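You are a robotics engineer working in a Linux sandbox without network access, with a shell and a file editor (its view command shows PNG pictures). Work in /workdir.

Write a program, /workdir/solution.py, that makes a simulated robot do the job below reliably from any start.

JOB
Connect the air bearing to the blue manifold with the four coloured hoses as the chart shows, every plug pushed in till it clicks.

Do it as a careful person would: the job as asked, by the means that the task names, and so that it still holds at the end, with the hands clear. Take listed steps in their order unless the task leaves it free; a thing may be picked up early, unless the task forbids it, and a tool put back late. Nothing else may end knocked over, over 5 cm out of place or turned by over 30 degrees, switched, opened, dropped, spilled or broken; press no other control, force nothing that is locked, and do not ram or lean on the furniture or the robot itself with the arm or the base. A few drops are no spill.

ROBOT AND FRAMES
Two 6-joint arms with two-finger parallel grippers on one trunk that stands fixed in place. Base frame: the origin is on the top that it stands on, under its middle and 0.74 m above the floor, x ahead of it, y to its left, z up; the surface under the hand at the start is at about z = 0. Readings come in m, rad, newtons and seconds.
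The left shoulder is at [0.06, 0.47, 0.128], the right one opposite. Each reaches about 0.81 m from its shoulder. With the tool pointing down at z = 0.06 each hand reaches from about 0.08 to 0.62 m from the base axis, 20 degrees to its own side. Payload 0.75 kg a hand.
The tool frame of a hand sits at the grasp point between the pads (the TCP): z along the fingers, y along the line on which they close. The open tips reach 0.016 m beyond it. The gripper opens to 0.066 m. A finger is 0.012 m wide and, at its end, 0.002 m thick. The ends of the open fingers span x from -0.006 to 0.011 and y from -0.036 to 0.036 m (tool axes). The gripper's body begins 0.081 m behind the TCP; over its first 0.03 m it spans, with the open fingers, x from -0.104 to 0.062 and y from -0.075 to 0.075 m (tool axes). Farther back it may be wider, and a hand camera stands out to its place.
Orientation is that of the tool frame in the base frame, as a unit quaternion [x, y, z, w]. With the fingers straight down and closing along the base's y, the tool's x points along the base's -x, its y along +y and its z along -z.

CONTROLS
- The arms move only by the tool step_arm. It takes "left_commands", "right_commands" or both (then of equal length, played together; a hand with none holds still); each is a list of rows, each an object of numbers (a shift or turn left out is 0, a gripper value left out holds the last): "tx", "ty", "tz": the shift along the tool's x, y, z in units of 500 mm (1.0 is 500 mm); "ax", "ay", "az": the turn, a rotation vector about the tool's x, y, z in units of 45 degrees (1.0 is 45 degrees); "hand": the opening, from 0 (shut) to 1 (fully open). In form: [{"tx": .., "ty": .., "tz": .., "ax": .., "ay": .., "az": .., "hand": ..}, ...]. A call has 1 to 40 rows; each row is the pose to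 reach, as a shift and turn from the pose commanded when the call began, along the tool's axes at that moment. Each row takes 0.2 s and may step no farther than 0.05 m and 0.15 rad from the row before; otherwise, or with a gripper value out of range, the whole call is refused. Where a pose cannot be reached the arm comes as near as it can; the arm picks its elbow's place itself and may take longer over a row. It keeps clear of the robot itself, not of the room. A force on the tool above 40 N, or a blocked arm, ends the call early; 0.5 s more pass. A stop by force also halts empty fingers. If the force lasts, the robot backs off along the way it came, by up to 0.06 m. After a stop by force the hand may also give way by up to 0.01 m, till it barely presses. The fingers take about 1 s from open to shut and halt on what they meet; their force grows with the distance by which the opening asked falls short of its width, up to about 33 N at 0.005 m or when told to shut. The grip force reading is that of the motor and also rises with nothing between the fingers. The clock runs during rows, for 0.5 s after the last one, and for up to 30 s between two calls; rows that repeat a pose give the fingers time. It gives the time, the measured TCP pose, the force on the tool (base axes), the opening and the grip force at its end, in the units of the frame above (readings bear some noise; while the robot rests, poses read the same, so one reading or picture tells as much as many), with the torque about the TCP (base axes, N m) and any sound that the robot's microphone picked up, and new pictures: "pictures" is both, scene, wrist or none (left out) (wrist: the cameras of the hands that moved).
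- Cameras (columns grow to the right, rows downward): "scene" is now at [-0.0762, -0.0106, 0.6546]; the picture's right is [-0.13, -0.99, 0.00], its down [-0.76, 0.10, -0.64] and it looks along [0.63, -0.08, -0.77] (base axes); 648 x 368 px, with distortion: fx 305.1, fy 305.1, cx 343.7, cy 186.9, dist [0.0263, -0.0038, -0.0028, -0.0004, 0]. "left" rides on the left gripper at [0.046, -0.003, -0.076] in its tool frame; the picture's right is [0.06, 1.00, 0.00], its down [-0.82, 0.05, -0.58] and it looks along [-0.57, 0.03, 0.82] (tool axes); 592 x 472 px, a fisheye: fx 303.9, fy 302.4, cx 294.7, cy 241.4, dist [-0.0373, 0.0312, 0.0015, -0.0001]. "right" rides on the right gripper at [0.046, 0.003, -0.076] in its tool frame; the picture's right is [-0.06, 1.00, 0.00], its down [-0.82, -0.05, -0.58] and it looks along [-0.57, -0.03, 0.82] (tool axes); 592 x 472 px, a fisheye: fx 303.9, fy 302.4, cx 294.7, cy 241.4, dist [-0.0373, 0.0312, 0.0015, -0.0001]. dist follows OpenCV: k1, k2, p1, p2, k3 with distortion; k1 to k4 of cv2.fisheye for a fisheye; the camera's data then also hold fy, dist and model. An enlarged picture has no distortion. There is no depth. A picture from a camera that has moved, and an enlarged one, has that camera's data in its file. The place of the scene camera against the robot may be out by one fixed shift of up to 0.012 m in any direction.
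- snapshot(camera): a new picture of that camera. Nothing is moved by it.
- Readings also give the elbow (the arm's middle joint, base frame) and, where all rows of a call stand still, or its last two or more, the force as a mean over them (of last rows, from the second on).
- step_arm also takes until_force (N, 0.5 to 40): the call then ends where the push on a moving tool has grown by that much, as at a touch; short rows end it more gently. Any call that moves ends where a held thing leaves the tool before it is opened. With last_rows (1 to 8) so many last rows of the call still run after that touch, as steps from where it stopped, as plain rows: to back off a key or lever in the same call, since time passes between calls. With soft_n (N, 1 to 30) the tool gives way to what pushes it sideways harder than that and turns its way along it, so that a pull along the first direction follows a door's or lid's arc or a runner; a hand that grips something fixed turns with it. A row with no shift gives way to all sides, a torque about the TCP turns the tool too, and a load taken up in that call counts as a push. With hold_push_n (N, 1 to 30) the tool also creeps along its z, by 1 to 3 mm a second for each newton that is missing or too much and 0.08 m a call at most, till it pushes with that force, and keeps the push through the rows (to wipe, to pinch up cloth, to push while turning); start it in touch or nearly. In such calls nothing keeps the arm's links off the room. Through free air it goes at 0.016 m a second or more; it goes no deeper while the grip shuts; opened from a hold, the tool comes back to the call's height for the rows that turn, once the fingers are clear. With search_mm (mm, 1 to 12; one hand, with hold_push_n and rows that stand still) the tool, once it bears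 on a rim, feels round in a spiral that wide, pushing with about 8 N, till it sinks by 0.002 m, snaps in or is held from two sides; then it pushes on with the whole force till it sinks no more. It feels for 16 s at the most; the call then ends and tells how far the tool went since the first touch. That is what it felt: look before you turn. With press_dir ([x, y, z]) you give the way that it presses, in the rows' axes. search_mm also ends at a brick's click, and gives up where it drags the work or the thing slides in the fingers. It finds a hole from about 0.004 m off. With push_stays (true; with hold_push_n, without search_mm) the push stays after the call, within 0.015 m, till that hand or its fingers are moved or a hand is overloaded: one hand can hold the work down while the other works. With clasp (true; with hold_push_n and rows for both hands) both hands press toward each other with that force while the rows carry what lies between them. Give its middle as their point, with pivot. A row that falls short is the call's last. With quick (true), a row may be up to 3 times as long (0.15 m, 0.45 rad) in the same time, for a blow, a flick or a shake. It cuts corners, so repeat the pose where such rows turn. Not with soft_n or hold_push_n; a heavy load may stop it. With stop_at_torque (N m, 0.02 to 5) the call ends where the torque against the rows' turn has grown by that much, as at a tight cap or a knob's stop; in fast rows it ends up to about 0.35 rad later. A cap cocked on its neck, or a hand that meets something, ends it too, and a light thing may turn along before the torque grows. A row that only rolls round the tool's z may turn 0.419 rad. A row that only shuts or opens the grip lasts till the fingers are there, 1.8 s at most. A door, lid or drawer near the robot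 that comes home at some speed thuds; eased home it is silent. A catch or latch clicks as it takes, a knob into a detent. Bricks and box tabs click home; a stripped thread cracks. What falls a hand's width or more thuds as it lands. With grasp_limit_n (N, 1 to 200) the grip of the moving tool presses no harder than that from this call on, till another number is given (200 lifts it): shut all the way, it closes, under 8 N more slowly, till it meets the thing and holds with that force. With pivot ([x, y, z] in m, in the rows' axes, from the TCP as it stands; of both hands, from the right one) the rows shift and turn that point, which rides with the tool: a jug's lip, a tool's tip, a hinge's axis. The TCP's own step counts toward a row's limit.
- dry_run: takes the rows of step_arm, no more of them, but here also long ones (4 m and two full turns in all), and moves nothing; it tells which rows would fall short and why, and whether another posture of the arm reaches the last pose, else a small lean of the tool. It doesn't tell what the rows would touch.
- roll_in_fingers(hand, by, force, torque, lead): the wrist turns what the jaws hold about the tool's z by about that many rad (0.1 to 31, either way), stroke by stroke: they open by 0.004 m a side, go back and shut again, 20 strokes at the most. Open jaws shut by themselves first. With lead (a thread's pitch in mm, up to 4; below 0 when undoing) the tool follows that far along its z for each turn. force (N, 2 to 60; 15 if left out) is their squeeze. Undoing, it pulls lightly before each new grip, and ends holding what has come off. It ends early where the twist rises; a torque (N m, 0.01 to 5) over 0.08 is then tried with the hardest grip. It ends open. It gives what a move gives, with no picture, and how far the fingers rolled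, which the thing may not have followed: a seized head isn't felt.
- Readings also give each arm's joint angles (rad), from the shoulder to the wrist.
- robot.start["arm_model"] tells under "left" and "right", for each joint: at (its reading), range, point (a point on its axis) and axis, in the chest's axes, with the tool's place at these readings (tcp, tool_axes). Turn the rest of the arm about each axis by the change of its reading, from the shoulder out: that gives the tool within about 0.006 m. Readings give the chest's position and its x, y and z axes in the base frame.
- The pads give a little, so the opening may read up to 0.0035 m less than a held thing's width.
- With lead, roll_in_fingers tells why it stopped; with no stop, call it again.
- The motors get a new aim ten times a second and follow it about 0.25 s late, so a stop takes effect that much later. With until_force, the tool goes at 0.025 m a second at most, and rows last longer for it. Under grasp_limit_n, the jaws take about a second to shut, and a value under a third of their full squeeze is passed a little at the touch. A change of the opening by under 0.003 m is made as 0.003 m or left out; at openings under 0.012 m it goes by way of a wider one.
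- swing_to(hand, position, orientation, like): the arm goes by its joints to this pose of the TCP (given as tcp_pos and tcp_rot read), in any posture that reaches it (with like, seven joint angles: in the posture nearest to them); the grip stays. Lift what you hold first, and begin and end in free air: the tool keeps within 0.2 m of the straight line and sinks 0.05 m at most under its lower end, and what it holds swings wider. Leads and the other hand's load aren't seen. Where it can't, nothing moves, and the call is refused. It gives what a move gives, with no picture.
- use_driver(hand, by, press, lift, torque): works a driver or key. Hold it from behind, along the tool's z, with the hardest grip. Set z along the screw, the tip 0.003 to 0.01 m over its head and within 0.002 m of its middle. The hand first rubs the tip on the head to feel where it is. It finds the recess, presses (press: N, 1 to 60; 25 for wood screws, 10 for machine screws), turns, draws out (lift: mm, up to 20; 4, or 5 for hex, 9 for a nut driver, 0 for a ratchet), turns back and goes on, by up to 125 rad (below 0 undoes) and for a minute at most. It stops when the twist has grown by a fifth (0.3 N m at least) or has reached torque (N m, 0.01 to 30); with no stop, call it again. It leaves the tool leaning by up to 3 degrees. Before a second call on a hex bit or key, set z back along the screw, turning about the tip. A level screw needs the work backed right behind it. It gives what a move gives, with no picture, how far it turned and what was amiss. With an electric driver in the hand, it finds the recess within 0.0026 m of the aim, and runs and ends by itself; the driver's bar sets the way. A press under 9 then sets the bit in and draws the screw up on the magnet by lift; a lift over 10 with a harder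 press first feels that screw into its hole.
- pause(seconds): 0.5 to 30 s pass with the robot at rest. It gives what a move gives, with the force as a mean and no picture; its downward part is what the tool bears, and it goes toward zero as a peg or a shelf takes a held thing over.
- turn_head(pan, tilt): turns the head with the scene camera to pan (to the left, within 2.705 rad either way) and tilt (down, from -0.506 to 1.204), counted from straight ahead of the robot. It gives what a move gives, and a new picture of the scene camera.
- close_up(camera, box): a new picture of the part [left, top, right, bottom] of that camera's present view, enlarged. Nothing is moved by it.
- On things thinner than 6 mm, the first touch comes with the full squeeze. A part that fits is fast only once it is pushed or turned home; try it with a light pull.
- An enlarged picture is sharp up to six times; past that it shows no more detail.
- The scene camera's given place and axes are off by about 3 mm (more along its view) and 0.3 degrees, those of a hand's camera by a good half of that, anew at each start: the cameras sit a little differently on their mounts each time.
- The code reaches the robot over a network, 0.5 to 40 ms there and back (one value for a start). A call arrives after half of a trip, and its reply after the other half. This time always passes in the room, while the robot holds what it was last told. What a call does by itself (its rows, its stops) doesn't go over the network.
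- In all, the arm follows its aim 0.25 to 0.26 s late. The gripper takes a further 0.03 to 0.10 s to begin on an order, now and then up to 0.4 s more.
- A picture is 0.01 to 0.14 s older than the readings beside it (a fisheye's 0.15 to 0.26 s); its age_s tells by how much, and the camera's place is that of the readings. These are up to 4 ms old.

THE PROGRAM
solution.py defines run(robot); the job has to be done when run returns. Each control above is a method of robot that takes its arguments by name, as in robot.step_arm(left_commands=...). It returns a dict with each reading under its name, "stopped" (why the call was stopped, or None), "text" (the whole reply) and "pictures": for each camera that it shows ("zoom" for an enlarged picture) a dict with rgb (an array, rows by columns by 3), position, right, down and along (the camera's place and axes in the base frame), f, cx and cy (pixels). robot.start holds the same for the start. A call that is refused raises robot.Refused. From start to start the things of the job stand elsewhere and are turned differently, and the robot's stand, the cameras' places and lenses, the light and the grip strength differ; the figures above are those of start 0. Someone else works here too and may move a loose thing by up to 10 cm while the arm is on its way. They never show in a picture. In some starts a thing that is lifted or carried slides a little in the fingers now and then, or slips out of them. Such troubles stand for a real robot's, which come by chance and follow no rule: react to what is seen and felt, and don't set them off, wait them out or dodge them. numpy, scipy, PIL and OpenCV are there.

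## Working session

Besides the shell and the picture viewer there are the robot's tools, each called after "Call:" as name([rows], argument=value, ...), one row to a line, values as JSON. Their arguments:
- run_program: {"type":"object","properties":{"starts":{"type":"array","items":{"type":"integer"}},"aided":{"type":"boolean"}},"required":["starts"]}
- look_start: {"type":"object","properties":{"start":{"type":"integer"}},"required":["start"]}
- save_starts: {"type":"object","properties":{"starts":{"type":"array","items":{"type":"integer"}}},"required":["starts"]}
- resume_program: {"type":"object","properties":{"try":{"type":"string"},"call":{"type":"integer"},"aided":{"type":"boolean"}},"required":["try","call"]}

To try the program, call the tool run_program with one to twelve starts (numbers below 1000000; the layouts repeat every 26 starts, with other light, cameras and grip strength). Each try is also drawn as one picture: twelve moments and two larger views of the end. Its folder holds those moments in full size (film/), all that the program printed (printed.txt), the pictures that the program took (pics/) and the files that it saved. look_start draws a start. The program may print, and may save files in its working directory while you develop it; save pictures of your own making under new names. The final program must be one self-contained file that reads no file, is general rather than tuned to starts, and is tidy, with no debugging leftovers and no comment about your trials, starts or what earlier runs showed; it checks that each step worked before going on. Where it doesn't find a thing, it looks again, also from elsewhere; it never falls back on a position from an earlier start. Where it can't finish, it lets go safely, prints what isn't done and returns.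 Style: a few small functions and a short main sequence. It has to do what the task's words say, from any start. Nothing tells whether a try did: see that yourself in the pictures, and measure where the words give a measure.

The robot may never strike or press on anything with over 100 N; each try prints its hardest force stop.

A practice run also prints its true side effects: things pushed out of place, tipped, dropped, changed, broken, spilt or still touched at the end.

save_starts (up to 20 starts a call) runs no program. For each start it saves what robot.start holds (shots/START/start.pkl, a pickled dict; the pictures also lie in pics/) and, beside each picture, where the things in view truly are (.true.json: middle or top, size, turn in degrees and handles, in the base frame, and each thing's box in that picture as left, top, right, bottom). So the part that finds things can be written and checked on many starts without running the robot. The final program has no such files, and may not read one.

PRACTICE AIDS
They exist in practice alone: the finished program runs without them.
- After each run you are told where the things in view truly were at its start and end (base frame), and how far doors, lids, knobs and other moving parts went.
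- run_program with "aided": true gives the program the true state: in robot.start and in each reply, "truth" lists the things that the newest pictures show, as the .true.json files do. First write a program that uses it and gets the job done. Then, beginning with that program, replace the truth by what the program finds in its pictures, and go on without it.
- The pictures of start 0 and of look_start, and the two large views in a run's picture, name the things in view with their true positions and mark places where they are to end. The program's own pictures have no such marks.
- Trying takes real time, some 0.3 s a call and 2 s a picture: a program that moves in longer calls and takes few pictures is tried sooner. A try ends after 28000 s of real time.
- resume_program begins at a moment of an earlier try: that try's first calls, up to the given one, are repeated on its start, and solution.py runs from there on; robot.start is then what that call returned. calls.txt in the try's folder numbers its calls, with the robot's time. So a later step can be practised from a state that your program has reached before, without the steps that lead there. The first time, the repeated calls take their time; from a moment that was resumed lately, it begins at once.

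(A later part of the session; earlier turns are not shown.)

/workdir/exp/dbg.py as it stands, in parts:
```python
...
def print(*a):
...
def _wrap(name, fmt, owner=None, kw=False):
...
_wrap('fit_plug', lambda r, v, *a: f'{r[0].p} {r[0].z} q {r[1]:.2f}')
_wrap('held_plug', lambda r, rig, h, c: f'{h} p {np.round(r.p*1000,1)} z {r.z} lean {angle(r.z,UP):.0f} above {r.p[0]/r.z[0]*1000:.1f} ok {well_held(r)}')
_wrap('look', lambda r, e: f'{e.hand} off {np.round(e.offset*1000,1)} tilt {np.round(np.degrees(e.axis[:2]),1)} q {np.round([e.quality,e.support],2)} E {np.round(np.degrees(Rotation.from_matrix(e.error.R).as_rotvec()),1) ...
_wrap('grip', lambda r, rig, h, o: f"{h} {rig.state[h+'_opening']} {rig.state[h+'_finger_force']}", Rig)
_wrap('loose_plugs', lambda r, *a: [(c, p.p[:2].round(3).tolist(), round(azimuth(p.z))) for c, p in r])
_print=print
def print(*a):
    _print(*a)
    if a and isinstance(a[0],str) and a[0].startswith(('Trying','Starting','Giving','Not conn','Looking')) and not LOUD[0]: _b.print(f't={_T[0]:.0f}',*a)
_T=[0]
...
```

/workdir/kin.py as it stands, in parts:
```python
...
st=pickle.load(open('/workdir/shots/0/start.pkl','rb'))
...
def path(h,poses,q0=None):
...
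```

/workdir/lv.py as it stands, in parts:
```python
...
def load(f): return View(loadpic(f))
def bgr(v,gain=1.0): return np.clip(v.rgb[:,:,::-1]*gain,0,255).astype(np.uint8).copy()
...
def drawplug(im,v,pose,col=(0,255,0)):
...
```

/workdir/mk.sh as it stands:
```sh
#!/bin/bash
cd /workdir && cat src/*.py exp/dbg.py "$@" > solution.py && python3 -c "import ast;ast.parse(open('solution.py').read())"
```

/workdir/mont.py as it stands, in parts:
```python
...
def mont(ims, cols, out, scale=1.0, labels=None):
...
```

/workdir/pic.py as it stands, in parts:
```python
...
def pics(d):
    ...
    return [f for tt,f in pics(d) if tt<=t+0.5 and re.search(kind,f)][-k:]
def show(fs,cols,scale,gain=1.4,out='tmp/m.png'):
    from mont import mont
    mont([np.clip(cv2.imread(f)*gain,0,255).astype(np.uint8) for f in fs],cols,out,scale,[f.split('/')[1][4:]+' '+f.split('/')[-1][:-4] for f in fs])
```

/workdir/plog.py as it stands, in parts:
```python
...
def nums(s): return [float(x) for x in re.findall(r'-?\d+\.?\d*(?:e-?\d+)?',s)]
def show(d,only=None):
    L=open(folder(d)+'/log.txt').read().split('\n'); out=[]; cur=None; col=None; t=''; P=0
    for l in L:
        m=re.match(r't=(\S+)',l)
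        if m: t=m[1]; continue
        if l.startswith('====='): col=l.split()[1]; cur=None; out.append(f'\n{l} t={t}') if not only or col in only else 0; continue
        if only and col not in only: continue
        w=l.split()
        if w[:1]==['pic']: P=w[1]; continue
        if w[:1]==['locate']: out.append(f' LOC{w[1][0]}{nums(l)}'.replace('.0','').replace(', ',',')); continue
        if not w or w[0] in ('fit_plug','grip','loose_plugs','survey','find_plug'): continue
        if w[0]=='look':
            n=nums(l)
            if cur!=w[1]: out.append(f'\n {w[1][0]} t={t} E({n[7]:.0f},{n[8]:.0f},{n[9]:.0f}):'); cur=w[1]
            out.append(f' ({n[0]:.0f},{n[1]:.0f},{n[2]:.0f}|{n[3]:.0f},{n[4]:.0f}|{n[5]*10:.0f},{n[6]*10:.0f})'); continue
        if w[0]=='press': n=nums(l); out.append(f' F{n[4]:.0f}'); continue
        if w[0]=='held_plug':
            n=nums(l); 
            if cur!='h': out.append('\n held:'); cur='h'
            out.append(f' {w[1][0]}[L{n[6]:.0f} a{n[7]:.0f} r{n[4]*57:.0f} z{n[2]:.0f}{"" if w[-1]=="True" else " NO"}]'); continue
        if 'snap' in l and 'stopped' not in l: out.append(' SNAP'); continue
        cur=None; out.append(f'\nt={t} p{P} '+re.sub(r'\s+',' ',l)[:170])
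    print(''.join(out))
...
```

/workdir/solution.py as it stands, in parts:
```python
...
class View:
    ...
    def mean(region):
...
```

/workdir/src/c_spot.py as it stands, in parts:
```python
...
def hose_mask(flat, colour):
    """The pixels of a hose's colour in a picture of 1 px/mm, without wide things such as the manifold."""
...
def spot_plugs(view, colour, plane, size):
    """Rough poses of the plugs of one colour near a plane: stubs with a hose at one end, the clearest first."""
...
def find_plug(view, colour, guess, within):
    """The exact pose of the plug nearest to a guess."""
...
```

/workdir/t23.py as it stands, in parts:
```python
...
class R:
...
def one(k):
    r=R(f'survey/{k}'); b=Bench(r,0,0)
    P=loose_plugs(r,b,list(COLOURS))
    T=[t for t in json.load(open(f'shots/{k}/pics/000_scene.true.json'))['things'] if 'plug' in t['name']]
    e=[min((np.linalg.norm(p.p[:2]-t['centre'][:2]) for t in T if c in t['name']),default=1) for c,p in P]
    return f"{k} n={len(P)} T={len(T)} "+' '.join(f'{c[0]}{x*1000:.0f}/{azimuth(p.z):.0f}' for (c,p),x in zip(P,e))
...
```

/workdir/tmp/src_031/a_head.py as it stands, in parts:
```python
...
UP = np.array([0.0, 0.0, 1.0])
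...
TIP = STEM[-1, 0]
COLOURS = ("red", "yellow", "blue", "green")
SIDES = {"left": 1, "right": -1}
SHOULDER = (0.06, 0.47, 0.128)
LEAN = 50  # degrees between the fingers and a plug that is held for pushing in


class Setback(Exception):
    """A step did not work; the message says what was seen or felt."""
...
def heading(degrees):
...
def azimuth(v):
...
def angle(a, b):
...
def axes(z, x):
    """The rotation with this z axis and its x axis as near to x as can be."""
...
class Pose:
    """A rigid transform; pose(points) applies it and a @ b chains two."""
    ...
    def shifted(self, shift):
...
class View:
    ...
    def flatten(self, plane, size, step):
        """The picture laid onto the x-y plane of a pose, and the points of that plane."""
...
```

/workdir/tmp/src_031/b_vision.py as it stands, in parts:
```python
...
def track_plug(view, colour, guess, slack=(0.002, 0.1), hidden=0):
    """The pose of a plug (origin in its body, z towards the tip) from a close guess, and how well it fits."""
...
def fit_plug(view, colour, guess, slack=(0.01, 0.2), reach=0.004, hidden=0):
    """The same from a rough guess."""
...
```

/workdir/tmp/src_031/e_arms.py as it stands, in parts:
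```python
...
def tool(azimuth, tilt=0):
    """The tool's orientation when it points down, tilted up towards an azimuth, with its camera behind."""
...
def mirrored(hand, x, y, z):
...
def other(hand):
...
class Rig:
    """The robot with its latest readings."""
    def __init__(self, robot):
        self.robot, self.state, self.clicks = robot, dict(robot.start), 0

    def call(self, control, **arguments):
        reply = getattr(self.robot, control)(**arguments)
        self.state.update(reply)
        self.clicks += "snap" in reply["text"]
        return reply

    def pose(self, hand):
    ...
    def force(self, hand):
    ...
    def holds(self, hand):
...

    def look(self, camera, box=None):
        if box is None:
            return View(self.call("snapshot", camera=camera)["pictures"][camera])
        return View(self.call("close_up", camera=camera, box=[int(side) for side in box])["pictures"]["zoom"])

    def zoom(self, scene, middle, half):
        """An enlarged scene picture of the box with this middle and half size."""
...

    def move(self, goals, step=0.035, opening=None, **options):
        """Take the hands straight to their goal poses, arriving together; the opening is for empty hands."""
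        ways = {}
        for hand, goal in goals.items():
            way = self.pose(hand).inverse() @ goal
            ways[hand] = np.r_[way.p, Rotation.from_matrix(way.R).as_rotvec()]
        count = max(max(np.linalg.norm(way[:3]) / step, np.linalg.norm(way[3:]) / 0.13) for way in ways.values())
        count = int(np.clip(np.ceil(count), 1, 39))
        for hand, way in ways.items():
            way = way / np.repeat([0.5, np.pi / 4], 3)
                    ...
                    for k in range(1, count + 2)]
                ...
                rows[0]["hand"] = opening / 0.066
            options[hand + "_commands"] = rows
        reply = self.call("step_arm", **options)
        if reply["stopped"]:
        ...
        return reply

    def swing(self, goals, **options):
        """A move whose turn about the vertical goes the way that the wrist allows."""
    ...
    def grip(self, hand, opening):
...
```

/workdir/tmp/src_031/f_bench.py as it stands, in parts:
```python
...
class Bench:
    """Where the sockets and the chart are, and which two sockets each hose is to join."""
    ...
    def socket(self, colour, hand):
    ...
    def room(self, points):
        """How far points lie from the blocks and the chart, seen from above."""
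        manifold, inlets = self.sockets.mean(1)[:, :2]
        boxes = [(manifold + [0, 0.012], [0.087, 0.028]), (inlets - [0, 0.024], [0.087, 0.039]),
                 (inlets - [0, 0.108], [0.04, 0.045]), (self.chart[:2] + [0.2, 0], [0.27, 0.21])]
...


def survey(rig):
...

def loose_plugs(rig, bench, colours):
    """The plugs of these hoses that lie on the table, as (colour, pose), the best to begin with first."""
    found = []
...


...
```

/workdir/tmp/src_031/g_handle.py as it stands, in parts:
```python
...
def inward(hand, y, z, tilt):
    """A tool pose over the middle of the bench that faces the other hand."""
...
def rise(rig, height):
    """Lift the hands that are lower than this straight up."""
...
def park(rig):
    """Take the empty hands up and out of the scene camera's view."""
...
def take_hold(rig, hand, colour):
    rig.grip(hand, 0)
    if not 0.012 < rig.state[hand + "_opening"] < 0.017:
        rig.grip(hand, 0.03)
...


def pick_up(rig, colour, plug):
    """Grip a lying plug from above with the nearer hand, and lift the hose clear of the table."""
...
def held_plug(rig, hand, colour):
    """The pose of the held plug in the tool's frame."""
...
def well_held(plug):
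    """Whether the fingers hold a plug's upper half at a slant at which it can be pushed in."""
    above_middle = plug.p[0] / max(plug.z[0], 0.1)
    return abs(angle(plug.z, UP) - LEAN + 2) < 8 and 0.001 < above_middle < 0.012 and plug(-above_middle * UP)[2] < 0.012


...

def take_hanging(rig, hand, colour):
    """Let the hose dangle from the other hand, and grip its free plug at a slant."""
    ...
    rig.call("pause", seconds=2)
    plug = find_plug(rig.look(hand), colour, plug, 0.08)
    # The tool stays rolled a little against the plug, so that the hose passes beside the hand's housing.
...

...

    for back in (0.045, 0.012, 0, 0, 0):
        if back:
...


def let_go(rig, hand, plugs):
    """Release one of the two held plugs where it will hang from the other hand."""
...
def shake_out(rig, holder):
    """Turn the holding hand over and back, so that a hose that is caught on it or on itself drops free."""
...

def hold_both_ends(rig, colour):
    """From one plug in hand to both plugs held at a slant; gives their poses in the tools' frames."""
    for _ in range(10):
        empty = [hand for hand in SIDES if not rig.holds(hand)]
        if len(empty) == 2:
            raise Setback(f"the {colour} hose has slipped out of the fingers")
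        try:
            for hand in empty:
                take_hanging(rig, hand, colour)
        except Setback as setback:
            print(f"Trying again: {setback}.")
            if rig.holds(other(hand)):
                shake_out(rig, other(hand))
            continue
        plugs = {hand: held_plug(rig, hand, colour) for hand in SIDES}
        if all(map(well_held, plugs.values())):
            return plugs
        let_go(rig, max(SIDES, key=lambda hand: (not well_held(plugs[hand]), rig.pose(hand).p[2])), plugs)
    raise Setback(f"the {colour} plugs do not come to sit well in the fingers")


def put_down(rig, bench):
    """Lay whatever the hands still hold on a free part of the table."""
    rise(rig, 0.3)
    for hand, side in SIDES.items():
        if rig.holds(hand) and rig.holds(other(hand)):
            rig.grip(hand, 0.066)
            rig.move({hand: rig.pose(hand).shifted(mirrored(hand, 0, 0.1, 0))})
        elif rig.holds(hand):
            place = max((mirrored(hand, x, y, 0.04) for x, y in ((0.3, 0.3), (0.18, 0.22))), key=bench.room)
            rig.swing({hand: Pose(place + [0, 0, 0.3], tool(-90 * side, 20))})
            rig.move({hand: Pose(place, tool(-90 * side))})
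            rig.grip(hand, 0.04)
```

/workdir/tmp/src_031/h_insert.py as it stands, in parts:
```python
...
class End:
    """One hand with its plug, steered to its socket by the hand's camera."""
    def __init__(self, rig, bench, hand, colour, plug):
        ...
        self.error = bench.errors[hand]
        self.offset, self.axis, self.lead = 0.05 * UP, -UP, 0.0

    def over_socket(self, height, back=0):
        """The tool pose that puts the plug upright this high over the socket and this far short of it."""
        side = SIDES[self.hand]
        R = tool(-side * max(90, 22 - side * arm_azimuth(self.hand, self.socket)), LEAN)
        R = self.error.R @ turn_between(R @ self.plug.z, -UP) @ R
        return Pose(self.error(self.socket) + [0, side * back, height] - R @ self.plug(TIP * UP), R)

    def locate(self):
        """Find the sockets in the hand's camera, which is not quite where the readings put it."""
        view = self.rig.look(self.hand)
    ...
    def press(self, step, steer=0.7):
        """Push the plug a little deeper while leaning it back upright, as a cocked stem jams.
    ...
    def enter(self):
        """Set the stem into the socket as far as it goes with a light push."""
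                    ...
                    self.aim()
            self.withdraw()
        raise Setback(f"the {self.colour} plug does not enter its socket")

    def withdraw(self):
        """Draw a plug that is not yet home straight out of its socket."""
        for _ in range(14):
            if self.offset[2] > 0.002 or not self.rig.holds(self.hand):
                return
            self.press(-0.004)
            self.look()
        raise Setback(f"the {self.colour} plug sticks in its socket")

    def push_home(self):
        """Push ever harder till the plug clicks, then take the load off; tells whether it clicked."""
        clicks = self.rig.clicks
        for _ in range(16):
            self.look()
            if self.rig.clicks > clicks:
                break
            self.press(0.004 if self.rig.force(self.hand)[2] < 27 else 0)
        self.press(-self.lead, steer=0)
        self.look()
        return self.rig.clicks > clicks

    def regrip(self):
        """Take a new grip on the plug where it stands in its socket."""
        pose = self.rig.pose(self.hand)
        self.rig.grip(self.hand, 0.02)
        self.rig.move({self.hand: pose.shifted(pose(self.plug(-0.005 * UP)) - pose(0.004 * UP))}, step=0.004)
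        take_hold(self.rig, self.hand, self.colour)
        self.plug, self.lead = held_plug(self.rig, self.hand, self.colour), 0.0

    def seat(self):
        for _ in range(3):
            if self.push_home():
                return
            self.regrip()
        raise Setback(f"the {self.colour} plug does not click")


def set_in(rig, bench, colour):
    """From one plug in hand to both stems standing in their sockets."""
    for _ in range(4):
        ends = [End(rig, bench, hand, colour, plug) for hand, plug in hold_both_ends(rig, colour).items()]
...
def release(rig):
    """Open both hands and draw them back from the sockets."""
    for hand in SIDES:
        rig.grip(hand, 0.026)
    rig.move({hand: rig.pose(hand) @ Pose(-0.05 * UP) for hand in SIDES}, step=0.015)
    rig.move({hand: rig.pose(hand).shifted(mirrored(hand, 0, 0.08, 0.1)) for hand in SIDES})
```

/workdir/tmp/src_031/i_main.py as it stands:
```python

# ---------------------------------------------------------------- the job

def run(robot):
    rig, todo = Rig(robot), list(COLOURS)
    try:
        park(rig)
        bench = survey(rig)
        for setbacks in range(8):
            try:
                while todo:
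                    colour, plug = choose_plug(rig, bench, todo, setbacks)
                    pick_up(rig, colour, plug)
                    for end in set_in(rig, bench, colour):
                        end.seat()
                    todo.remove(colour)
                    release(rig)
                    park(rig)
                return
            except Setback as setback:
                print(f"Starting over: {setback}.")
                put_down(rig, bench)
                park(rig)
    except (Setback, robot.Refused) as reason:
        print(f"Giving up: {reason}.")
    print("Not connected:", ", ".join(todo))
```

```bash
cd /workdir && python3 - <<'EOF'
s=open('t23.py').read()
s=s.replace("    r=R(f'survey/{k}'); b=Bench(r,0,0)\n","""    r=R(f'survey/{k}')
    try: b=Bench(r,0,0)
    except Setback as e: return f'{k} {e}'
""").replace('Pool(4)','Pool(2)')
open('t23.py','w').write(s)
EOF
export OMP_NUM_THREADS=1; time python3 t23.py
```

```text
0 n=8 T=8 r9/-108 r9/-108 y12/108 y12/108 g13/84 g13/84 b5/-48 b5/-60
1 n=8 T=8 r14/-72 r14/-72 y3/72 y5/72 b15/-120 b17/-120 g4/90 g5/90
2 the chart and the labels cannot be read
3 n=8 T=8 r8/-60 r7/-60 y10/90 y10/96 b7/-90 b6/-90 g10/96 g10/96
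4 n=8 T=8 r7/-120 r7/-120 y6/120 y4/132 b10/-84 b9/-84 g5/126 g4/126
5 n=8 T=8 r10/-108 r9/-108 y12/102 y13/96 b13/-96 b12/-108 g9/54 g8/54
6 n=8 T=8 r9/-72 r9/-72 y4/60 y4/60 b7/-66 b6/-66 g5/84 g5/84
7 n=8 T=8 r5/-120 r6/-120 y20/90 y21/84 b9/-108 b8/-108 g19/102 g18/96
8 n=9 T=8 r4/-126 r2/-138 r4/-138 y6/90 y8/96 b6/-120 b7/-114 g8/90 g6/90
9 n=8 T=8 r19/-72 r16/-72 y6/96 y7/90 b17/-90 b22/-96 g6/66 g7/60
10 n=8 T=8 r9/-120 r9/-114 y21/108 y21/108 b12/-114 b13/-114 g22/108 g22/102
11 the chart and the labels cannot be read
12 n=8 T=8 r11/-120 r10/-120 y3/120 y2/120 b7/-72 b7/-72 g3/66 g4/54
13 n=8 T=8 r11/-120 r10/-120 y4/72 y4/72 b10/-84 b9/-90 g4/84 g4/90
14 n=8 T=8 r1/-54 r1/-66 y14/60 y12/60 b6/-90 b6/-102 g15/78 g16/78
15 n=8 T=8 r12/-96 r12/-102 y15/114 y15/114 b13/-114 b16/-108 g16/96 g16/90
16 n=8 T=8 r8/-72 r8/-72 y4/60 y5/48 b15/-120 b14/-120 g11/114 g11/114
17 n=8 T=8 r5/-54 r6/-48 y4/48 y3/60 b13/-108 b13/-120 g7/72 g7/72
18 n=8 T=8 r17/-108 r13/-84 y15/96 y14/96 b12/-48 b12/-42 g17/90 g16/90
19 n=9 T=8 r7/-120 r8/-126 r7/-120 y6/114 y5/114 b9/-72 b9/-66 g6/96 g7/90
20 n=10 T=8 r4/-60 r4/-60 r4/-60 r4/-60 y13/90 y14/90 b0/-72 b1/-60 g15/84 g15/90
21 n=8 T=8 r11/-90 r11/-90 y5/90 y5/90 b10/-90 b11/-90 g5/90 g3/90
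22 n=8 T=8 r16/-84 r16/-72 y6/60 y6/60 b14/-66 b14/-66 g7/48 g7/48
23 n=8 T=8 r4/-54 r5/-54 y15/126 y15/126 b2/-90 b2/-90 g16/102 g15/108
24 the chart and the labels cannot be read
25 n=8 T=8 r8/-120 r9/-120 y10/90 y9/90 b5/-90 b5/-90 g11/126 g11/126
[([0.146, -0.232], -120), ([0.176, -0.232], -72)]
[([0.146, -0.232], -120), ([0.176, -0.232], -72)]
[([0.146, -0.232], -120), ([0.176, -0.232], -72)]
[([0.146, -0.232], -120), ([0.176, -0.232], -72)]
[([0.135, -0.213], -144), ([0.163, -0.211], -60)]
[([0.163, -0.217], -66), ([0.135, -0.215], -132)]
[([0.135, -0.215], -144), ([0.163, -0.213], -60)]
[([0.163, -0.215], -66), ([0.133, -0.215], -132)]
[([0.135, -0.213], -144), ([0.163, -0.211], -60)]
real	0m29.076s
user	0m54.527s
sys	0m1.208s
```

```bash
cd /workdir && grep -n -A4 -E "^pic (158|159|160|161|163|164|165) " runs/031_start0/log.txt | cut -c1-160; cat > t24.py <<'EOF'
from lv import *
from pic import pics
from plog import nums
L=open('runs/031_start0/log.txt').read().split('\n'); P=pics('031_start0'); ims=[]
for k in (161,165):
    i=L.index(f'pic {k} right'); n=nums([l for l in L[:i] if 'find_plug' in l][-1])
    g=Pose(n[:3],axes(np.array(n[3:6]),heading(0))); v=load(P[k][1]); im=bgr(v,1.3); drawplug(im,v,g,(0,0,255))
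    for name,(p,q) in (('track',track_plug(v,'blue',g)),('track2',track_plug(v,'blue',g,(0.004,0.1))),('fit',fit_plug(v,'blue',g))):
        print(k,name,(p.p-g.p)*1000,p.z,q)
    drawplug(im,v,track_plug(v,'blue',g)[0]); ims.append(im[100:330,220:450].copy())
mont(ims,2,'tmp/m.png',2.5,['a','b'])
EOF
python3 t24.py
```

```text
665:pic 158 right
666-    fit_plug [ 0.299 -0.011  0.167] [-0.128 -0.131 -0.983] q 0.77
667-    find_plug [ 0.299 -0.011  0.167] [-0.128 -0.131 -0.983] moved [ 49. -31. -48.]
668-t=334.6 r [ 0.298 -0.058  0.17 ] err [-2.4 -0.5 -3.6] 0.5° F [-8.0, -7.4, -2.0] op 0.066 q [ 0.88  1.06 -1.05]
669:pic 159 right
670-    fit_plug [ 0.3   -0.017  0.164] [-0.175 -0.298 -0.939] q 0.73
671-    find_plug [ 0.3   -0.017  0.164] [-0.175 -0.298 -0.939] moved [ 1. -7. -2.]
672-t=335.9 r [ 0.302 -0.031  0.17 ] err [ 0.6 -0.3 -1.4] 0.3° F [-10.2, -10.3, -3.2] op 0.066 q [ 0.74  1.23 -0.84]
673:pic 160 right
674-    fit_plug [ 0.304 -0.039  0.176] [-0.153 -0.376 -0.914] q 0.35
675-    find_plug [ 0.304 -0.039  0.176] [-0.153 -0.376 -0.914] moved [  4. -22.  11.]
676-t=337.1 r [ 0.307 -0.039  0.173] err [ 1.3  1.1 -9.1] 1.2° F [-1.6, -1.9, -6.1] op 0.066 q [ 0.73  1.27 -0.84]
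677:pic 161 right
678-    fit_plug [ 0.309 -0.052  0.184] [-0.155 -0.399 -0.904] q 0.26
679-Trying again: the blue plug is not where it was expected.
680-t=338.6 r [ 0.31  -0.116  0.177] err [2.5 2.5 3.3] 0.7° F [11.0, 8.4, -0.3] op 0.066 q [ 0.74  1.3  -1.  ]
681-t=340.3 l [0.253 0.218 0.46 ] err [ 3.1 -1.6  0. ] 0.7° F [6.5, -3.6, 6.0] op 0.0146 q [ 1.32  1.34 -1.26]
--
694:pic 163 right
695-    fit_plug [0.301 0.028 0.156] [-0.01   0.189 -0.982] q 0.33
696-    find_plug [0.301 0.028 0.156] [-0.01   0.189 -0.982] moved [ 51.   8. -59.]
697-t=360.1 r [ 0.3   -0.024  0.157] err [-1.5 -2.4 -4.5] 0.8° F [-7.1, -7.6, -0.2] op 0.066 q [ 1.38  0.78 -1.55]
698:pic 164 right
699-    fit_plug [ 0.299 -0.017  0.165] [-0.186 -0.274 -0.944] q 0.72
700-    find_plug [ 0.299 -0.017  0.165] [-0.186 -0.274 -0.944] moved [ -3. -45.   9.]
701-t=361.8 r [ 0.301 -0.029  0.171] err [ 0.4  1.5 -0.7] 0.4° F [-8.3, -9.0, -3.4] op 0.066 q [ 0.77  1.22 -0.86]
702:pic 165 right
703-    fit_plug [ 0.301 -0.018  0.16 ] [-0.13  -0.468 -0.874] q 0.25
704-Trying again: the blue plug is not where it was expected.
705-t=363.3 r [ 0.303 -0.106  0.165] err [ 2.   3.1 -5.3] 0.6° F [10.1, 8.9, -0.8] op 0.066 q [ 0.78  1.25 -1.02]
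706-t=365.0 l [0.254 0.218 0.46 ] err [ 3.6 -2.  -0.4] 0.3° F [6.0, -4.3, 5.1] op 0.0146 q [ 1.32  1.35 -1.26]
161 track [ 0.1374  0.7048 -0.2367] [-0.1571 -0.3519 -0.9227] 0.2908751368522644
161 track2 [-0.1257  1.4453 -0.7183] [-0.1586 -0.3583 -0.92  ] 0.26265424489974976
161 fit [  4.1204 -10.2434   6.2914] [-0.1156 -0.4776 -0.8709] 0.36461693048477173
165 track [ 0.4131 -0.2357  0.365 ] [-0.2029 -0.2938 -0.9341] 0.1512506753206253
165 track2 [ 0.4946 -0.4298  0.5183] [-0.2024 -0.3006 -0.932 ] 0.13329926133155823
165 fit [ 2.17   -2.9698 -3.1836] [-0.1149 -0.4378 -0.8917] 0.22104614973068237
```

View /workdir/tmp/m.png

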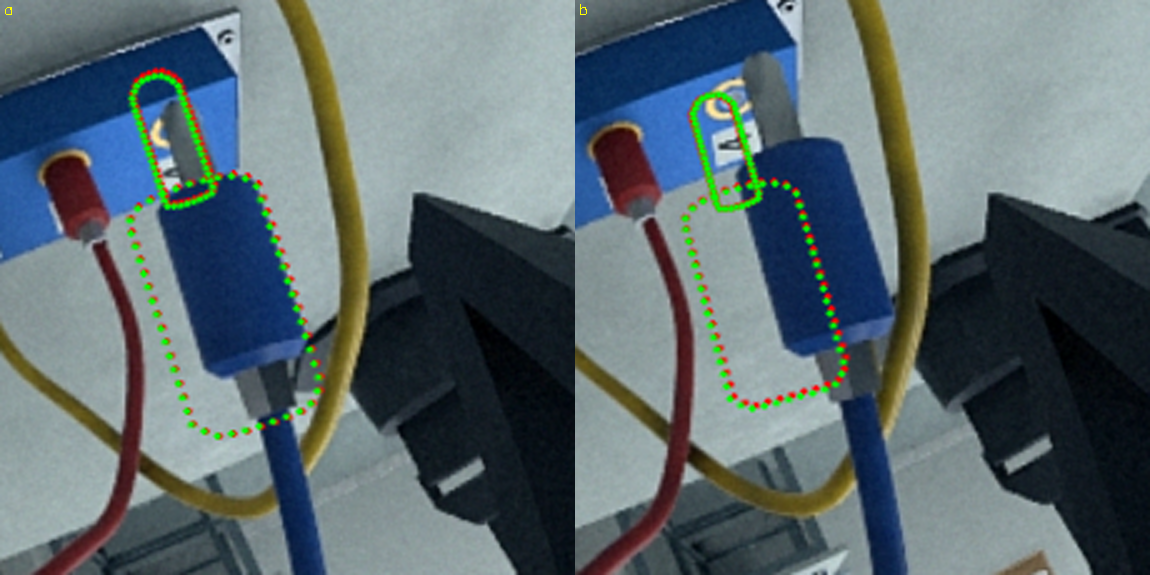

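```bash
cd /workdir && cat kin.py | head -60; grep -hE "^t=.* [lr] \[ ?0\.2[45][0-9]* +-?0\.0[89][0-9]* +0\.3[67]" runs/031_start[0-4]/log.txt | awk '{print $2,$(NF-2),$(NF-1),$NF}' | head -20
```

```text
from lv import *
import pickle
st=pickle.load(open('/workdir/shots/0/start.pkl','rb'))
def fk(h,q):
    m=st['arm_model'][h]; T=Pose()
    for i in range(7):
        a=np.array(m['axis'][i]); 
        if np.linalg.norm(a)<.5: continue
        T=T@Pose().turned(turn(a*(q[i]-m['at'][i])),np.array(m['point'][i]))
    return (T@Pose(m['tcp'],np.array(m['tool_axes']).T)).shifted([0,0,0.128])
def ik(h,P,q0):
    def res(q):
        F=fk(h,q); return np.r_[(F.p-P.p)*5,Rotation.from_matrix(F.R@P.R.T).as_rotvec(),q[2]]
    r=least_squares(res,q0,method='lm'); return r.x,np.linalg.norm(r.fun)
def path(h,poses,q0=None):
    q=np.array(st['arm_model'][h]['at']) if q0 is None else q0; out=[]; A=fk(h,q); Q=[]
    for B in poses:
        w=Rotation.from_matrix(A.R.T@B.R).as_rotvec()
        for f in np.linspace(0,1,6)[1:]:
            q,e=ik(h,Pose(A.p+(B.p-A.p)*f,A.R@turn(w*f)),q); Q.append(q)
        out.append((q,e)); A=B
    return out,np.array(Q)
l 0.53 1.16 -0.74]
r 0.09 2.03 -0.46]
r 0.09 2.02 -0.46]
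r 0.08 2.04 -0.46]
r 0.6 1.09 -0.79]
l 0.09 2.04 -0.46]
l 0.09 2.03 -0.45]
l 0.64 1.05 -0.83]
l 0.68 1.04 -0.87]
l 0.69 1.02 -0.88]
l 0.68 1.03 -0.88]
r 0.09 2.03 -0.46]
r 0.09 2.01 -0.46]
r 0.59 1.1 -0.79]
l 0.09 2.02 -0.46]
l 0.09 2.03 -0.45]
l 0.09 2.03 -0.46]
l 0.54 1.16 -0.74]
r 0.1 2.03 -0.46]
r 0.09 2.03 -0.45]
```

```bash
cd /workdir && cat > t25.py <<'EOF'
from kin import *
print(np.array(st['arm_model']['left']['range']).T)
for tilt,z in ((10,.37),(10,.39),(10,.41),(15,.41),(20,.41),(50,.41),(50,.44)):
    o,Q=path('left',[inward('left',0.09,z,tilt)]); print(tilt,z,o[0][0].round(2),round(o[0][1],4))
for z in (0.27,0.31,0.35):
    o,Q=path('left',[inward('left',0.11,z,70)]); print('look',z,o[0][0].round(2),round(o[0][1],4))
for z in (0.2,0.25,0.29):
  for x in (0.18,0.25,0.32):
    o,Q=path('left',[Pose([x,-0.03,z],tool(-90,66))]); print('grasp',x,z,o[0][0].round(2),round(o[0][1],4))
EOF
python3 t25.py
```

```text
[[-3.0543 -1.8151  0.      0.0349 -3.0543 -1.8326 -3.0543]
 [ 3.0543  1.2217  0.      3.1067  3.0543  2.1991  3.0543]]
10 0.37 [ 1.07  0.31  0.    0.66  0.09  2.02 -0.46] 0.0
10 0.39 [ 1.07  0.46  0.    0.31  0.1   2.22 -0.43] 0.0
10 0.41 [ 1.07  0.49  0.    0.2   0.11  2.27 -0.42] 0.0568
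15 0.41 [ 1.05  0.48  0.    0.2   0.16  2.23 -0.41] 0.0078
20 0.41 [ 1.02  0.28  0.    0.58  0.19  1.98 -0.44] 0.0
50 0.41 [ 0.87 -0.15  0.    1.36  0.55  1.24 -0.69] 0.0
50 0.44 [ 0.87 -0.1   0.    1.2   0.53  1.34 -0.63] 0.0
look 0.27 [ 0.74 -0.29  0.    2.18  1.39  0.79 -1.68] 0.0
look 0.31 [ 0.74 -0.32  0.    2.07  1.26  0.82 -1.49] 0.0
look 0.35 [ 0.74 -0.34  0.    1.95  1.14  0.87 -1.32] 0.0
grasp 0.18 0.2 [ 1.21  0.05  0.    2.01  1.72  0.33 -1.88] 0.0
grasp 0.25 0.2 [ 1.03  0.14  0.    1.89  1.55  0.49 -1.78] 0.0
grasp 0.32 0.2 [ 0.88  0.26  0.    1.72  1.42  0.63 -1.71] 0.0
grasp 0.18 0.25 [ 1.21 -0.01  0.    1.91  1.25  0.35 -1.38] 0.0
grasp 0.25 0.25 [ 1.03  0.08  0.    1.8   1.26  0.52 -1.46] 0.0
grasp 0.32 0.25 [ 0.88  0.21  0.    1.62  1.22  0.66 -1.46] 0.0
grasp 0.18 0.29 [ 1.21 -0.05  0.    1.82  0.95  0.41 -1.06] 0.0
grasp 0.25 0.29 [ 1.03  0.05  0.    1.7   1.06  0.57 -1.23] 0.0
grasp 0.32 0.29 [ 0.88  0.18  0.    1.52  1.08  0.71 -1.28] 0.0
```

```bash
cd /workdir && python3 - <<'EOF'
def sub(p, old, new):
    s=open(p).read(); assert s.count(old)==1, (p, old, s.count(old)); open(p,'w').write(s.replace(old,new))
def between(p, a, b, new):
    s=open(p).read(); i=s.index(a); j=s.index(b,i) if b else len(s); open(p,'w').write(s[:i]+new+s[j:])

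sub('src/a_head.py', "held for pushing in\n", "held for pushing in\nHOLD = 0.0065  # how far above the middle of its body such a plug is held\n")

# robot
sub('src/e_arms.py', "dict(robot.start), 0", "dict(robot.start), dict.fromkeys(SIDES, 0)")
sub('src/e_arms.py', '''        self.clicks += "snap" in reply["text"]
''', '''        for hand in SIDES:
            self.clicks[hand] += "snap" in reply["text"] and hand + "_commands" in arguments
''')
sub('src/e_arms.py', "opening=None, **options):", "opening=None):")
sub('src/e_arms.py', "        ways = {}\n", "        ways, commands = {}, {}\n")
sub('src/e_arms.py', '''            options[hand + "_commands"] = rows
        reply = self.call("step_arm", **options)''', '''            commands[hand + "_commands"] = rows
        reply = self.call("step_arm", **commands)''')

# spotting
open('src/c_spot.py','a').write('''

def hose_aside(view, colour, plug):
    """How far to the robot's front of a hanging plug's axis its hose runs 0.125 m farther up."""
    plane = Pose(plug.p, axes(np.cross(heading(0), plug.z), -plug.z))
    mask, row = hose_mask(view.flatten(plane, (0.25, 0.2), 0.001)[0], colour), 100
    for column in mask.T[150::4]:
        near = [k for k in np.flatnonzero(column) if abs(k - row) < 8]
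        row = np.mean(near) if near else row
    return (row - 100) * 0.001
''')

# bench
sub('src/f_bench.py', "(manifold + [0, 0.012], [0.087, 0.028])", "(manifold + [0.012, 0.013], [0.099, 0.03])")
between('src/f_bench.py', "def loose_plugs", None, '''def loose_plugs(view, bench, colours, plane):
    """The plugs of these hoses that lie on a patch of the table, as (free room round it, colour, pose)."""
    flat, points = view.flatten(plane, PATCH, 0.001)
    masks = {colour: hose_mask(flat, colour) & (bench.room(points) > 0.01) for colour in colours}
    for colour in colours:
        others = points[sum(masks.values()) > masks[colour]]
        for plug in spot_plugs(view, colour, plane, PATCH):
            if bench.room(plug.p) > 0.005:
                yield np.linalg.norm(others - plug.p, axis=1).min(initial=min(bench.room(plug.p), 0.05)), colour, plug


def choose_plug(rig, bench, tries):
    """A lying plug of the hose that has been tried least; the hands' cameras look if the head's sees none."""
    planes = {hand: Pose([0.29, 0.27 * side - 0.03, 0.008]) for hand, side in SIDES.items()}
    found = [entry for plane in planes.values()
             for entry in loose_plugs(rig.zoom(bench.scene, plane.p, np.r_[PATCH, 0] / 2), bench, tries, plane)]
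    if not found:
        rig.swing({hand: Pose(mirrored(hand, 0.25, 0.25, 0.3), tool(-30 * side, -15)) for hand, side in SIDES.items()})
        found = [entry for hand, plane in planes.items() for entry in loose_plugs(rig.look(hand), bench, tries, plane)]
        park(rig)
    if not found:
        raise Setback("no loose plug is in view")
    colour = min((colour for _, colour, _ in found), key=lambda colour: (tries[colour] // 2, COLOURS.index(colour)))
    plugs = [plug for _, its_colour, plug in sorted(found, key=lambda entry: -entry[0]) if its_colour == colour]
    tries[colour] += 1
    return colour, plugs[(tries[colour] - 1) % len(plugs)]
''')
sub('src/a_head.py', "COLOURS =", "PATCH = (0.62, 0.66)  # the part of the table that one picture is searched for plugs in\nCOLOURS =")

# handling
g='src/g_handle.py'
sub(g, "0.012 < rig.state", "0.0105 < rig.state")
between(g, "    above_middle = plug.p[0]", "def take_hanging", '''    return abs(angle(plug.z, UP) - LEAN + 2) < 8 and 0.006 < plug.p @ plug.z < 0.0145 and np.cross(plug.p, plug.z)[1] < 0.008


def dangling(holder, plug):
    """The pose in which the holder lets the hose arch over towards the other hand, and where its free plug then hangs."""
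    tilt = max(angle(plug.z, UP) - 42, 10)
    height = 0.365 + 0.001 * tilt
    return inward(holder, 0.09, height, tilt), Pose(mirrored(holder, 0.25, 0.02, height - 0.16), axes(mirrored(holder, 0, 0.15, -1), heading(0)))


''')
between(g, "    plug = find_plug(rig.look(hand), colour, plug, 0.08)", "    for back in (0.045", '''    view = rig.look(hand)
    plug = find_plug(view, colour, plug, 0.1)
    # The tool stays rolled a little against the plug, so that the hose passes beside the hand's housing.
    aside = hose_aside(view, colour, plug)
    askew = heading(0) * np.copysign(max(0.032 - abs(aside), 0), aside) / 0.125

    def grasp(back):
        return Pose(plug(-HOLD * UP) - 0.004 * R[:, 2] - back * ahead, R)

''')
between(g, "def hold_both_ends", None, '''def hold_both_ends(rig, colour):
    """From one plug in hand to both plugs held at a slant; gives their poses in the tools' frames."""
    for _ in range(10):
        if not rig.holders():
            raise Setback(f"the {colour} hose has slipped out of the fingers")
        try:
            if len(rig.holders()) == 1:
                take_hanging(rig, other(*rig.holders()), colour)
            plugs = {hand: held_plug(rig, hand, colour) for hand in SIDES}
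            if all(map(well_held, plugs.values())):
                return plugs
            let_go(rig, max(SIDES, key=lambda hand: (not well_held(plugs[hand]), rig.pose(hand).p[2])), plugs)
        except Setback as setback:
            print(f"Trying again: {setback}.")
            if len(rig.holders()) == 1:
                shake_out(rig, *rig.holders())
    raise Setback(f"the {colour} plugs do not come to sit well in the fingers")


def release(rig, hands):
    """Open these hands where they are and draw them back."""
    for hand in hands:
        rig.grip(hand, 0.026)
    rig.move({hand: rig.pose(hand) @ Pose(-0.05 * UP) for hand in hands}, step=0.015)
    rig.move({hand: rig.pose(hand).shifted(mirrored(hand, 0, 0.08, 0.1)) for hand in hands})


def put_down(rig, bench):
    """Empty the hands: what is down at a socket or the table stays there, the rest is laid on a free spot."""
    low = [hand for hand in SIDES if rig.pose(hand).p[2] < 0.1]
    if low:
        release(rig, low)
    rise(rig, 0.3 if rig.holders() else 0.19)
    if len(rig.holders()) == 2:
        release(rig, ["left"])
    for hand in rig.holders():
        place = max((mirrored(hand, x, y, 0.04) for x, y in ((0.3, 0.3), (0.18, 0.22))), key=bench.room)
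        rig.swing({hand: Pose(place + [0, 0, 0.3], tool(-90 * SIDES[hand], 20))})
        rig.move({hand: Pose(place, tool(-90 * SIDES[hand]))})
        release(rig, [hand])
''')
sub('src/e_arms.py', '''    def look(self, camera''', '''    def holders(self):
        return [hand for hand in SIDES if self.holds(hand)]

    def look(self, camera''')

# plugging in
h='src/h_insert.py'
sub(h, "0.05 * UP, -UP, 0.0\n", '''0.05 * UP, -UP, 0.0
        self.clicks = rig.clicks[hand]

    @property
    def clicked(self):
        return self.rig.clicks[self.hand] > self.clicks

    @property
    def home(self):
        return self.clicked and self.offset[2] < -0.0135
''')
between(h, "    def withdraw(self):", None, '''    def withdraw(self):
        """Draw a plug that has not clicked straight out of its socket; tells whether it is out."""
        for _ in range(14):
            if self.offset[2] > 0.002 or not self.rig.holds(self.hand):
                return True
            if self.clicked:
                break
            self.press(-0.004)
            self.look()
        return False

    def push_home(self):
        """Push ever harder till the plug clicks or has slid too far up the fingers, then take the load off."""
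        for _ in range(16):
            self.look()
            if self.home or self.plug.p @ self.plug.z < 0.005:
                break
            self.press(0.004 if self.rig.force(self.hand)[2] < 27 else 0)
        self.press(-self.lead, steer=0)
        self.look()

    def regrip(self):
        """Take a new grip on the plug where it stands in its socket."""
        pose, self.lead = self.rig.pose(self.hand), 0.0
        self.rig.grip(self.hand, 0.02)
        self.rig.move({self.hand: pose.shifted(pose(self.plug(-(HOLD + 0.001) * UP)) - pose(0.004 * UP))}, step=0.004)
        take_hold(self.rig, self.hand, self.colour)
        self.plug = held_plug(self.rig, self.hand, self.colour)

    def seat(self):
        """Push the plug home, with new grips if need be; tells whether it clicked."""
        for attempt in range(4):
            try:
                if self.offset[2] > -0.006:
                    self.enter()
                elif attempt:
                    self.regrip()
                self.push_home()
            except Setback as setback:
                print(f"Trying again: {setback}.")
            if self.home:
                break
        return self.clicked


def set_in(rig, bench, colour):
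    """From one plug in hand to both stems standing in their sockets."""
    for _ in range(4):
        ends = [End(rig, bench, hand, colour, plug) for hand, plug in hold_both_ends(rig, colour).items()]
        try:
            for height in (0.21, 0.07, 0.035):
                rig.move({end.hand: end.over_socket(height, back=0.015) for end in ends}, step=0.025)
            for end in ends:
                end.locate()
                bench.errors[end.hand] = end.error
            rig.move({end.hand: end.over_socket(0.02) for end in ends}, step=0.015)
            for end in ends:
                end.enter()
            return ends
        except Setback as setback:
            print(f"Trying again: {setback}.")
            if not all(end.withdraw() for end in ends):
                return ends
            rise(rig, 0.28)
    raise Setback(f"the {colour} hose does not go in")
''')
sub(h, "            self.withdraw()\n        raise", "            if not self.withdraw():\n                return\n        raise")
open('src/i_main.py','w').write('''

# ---------------------------------------------------------------- the job

def run(robot):
    rig, bench, tries, connected = Rig(robot), None, dict.fromkeys(COLOURS, 0), []
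    for rounds_left in reversed(range(18)):
        try:
            put_down(rig, bench)
            park(rig)
            if not tries or rounds_left < 3:
                break
            bench = bench or survey(rig)
            colour, plug = choose_plug(rig, bench, tries)
            pick_up(rig, colour, plug)
            ends = set_in(rig, bench, colour)
            del tries[colour]
            if all([end.seat() for end in ends]):
                connected.append(colour)
        except (Setback, robot.Refused) as setback:
            print(f"Starting over: {setback}.")
    missing = [colour for colour in COLOURS if colour not in connected]
    print("Not connected: " + ", ".join(missing) if missing else "All four hoses are connected.")
''')
sub('exp/dbg.py', "_wrap('loose_plugs', lambda r, *a: [(c, p.p[:2].round(3).tolist(), round(azimuth(p.z))) for c, p in r])", "_wrap('choose_plug', lambda r, *a: (r[0], r[1].p[:2].round(3).tolist(), round(azimuth(r[1].z))))\n_wrap('hose_aside', lambda r, *a: f'{r*1000:.0f}')")
sub('exp/dbg.py', "above {r.p[0]/r.z[0]*1000:.1f}", "above {r.p@r.z*1000:.1f}")
sub('exp/dbg.py', "'Not conn',", "'Not conn','All four',")
sub('plog.py', "'loose_plugs',", "'choose_plug','hose_aside',")
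EOF
./mk.sh && python3 -m pyflakes solution.py 2>/dev/null | head
```

```text
(no output)
```

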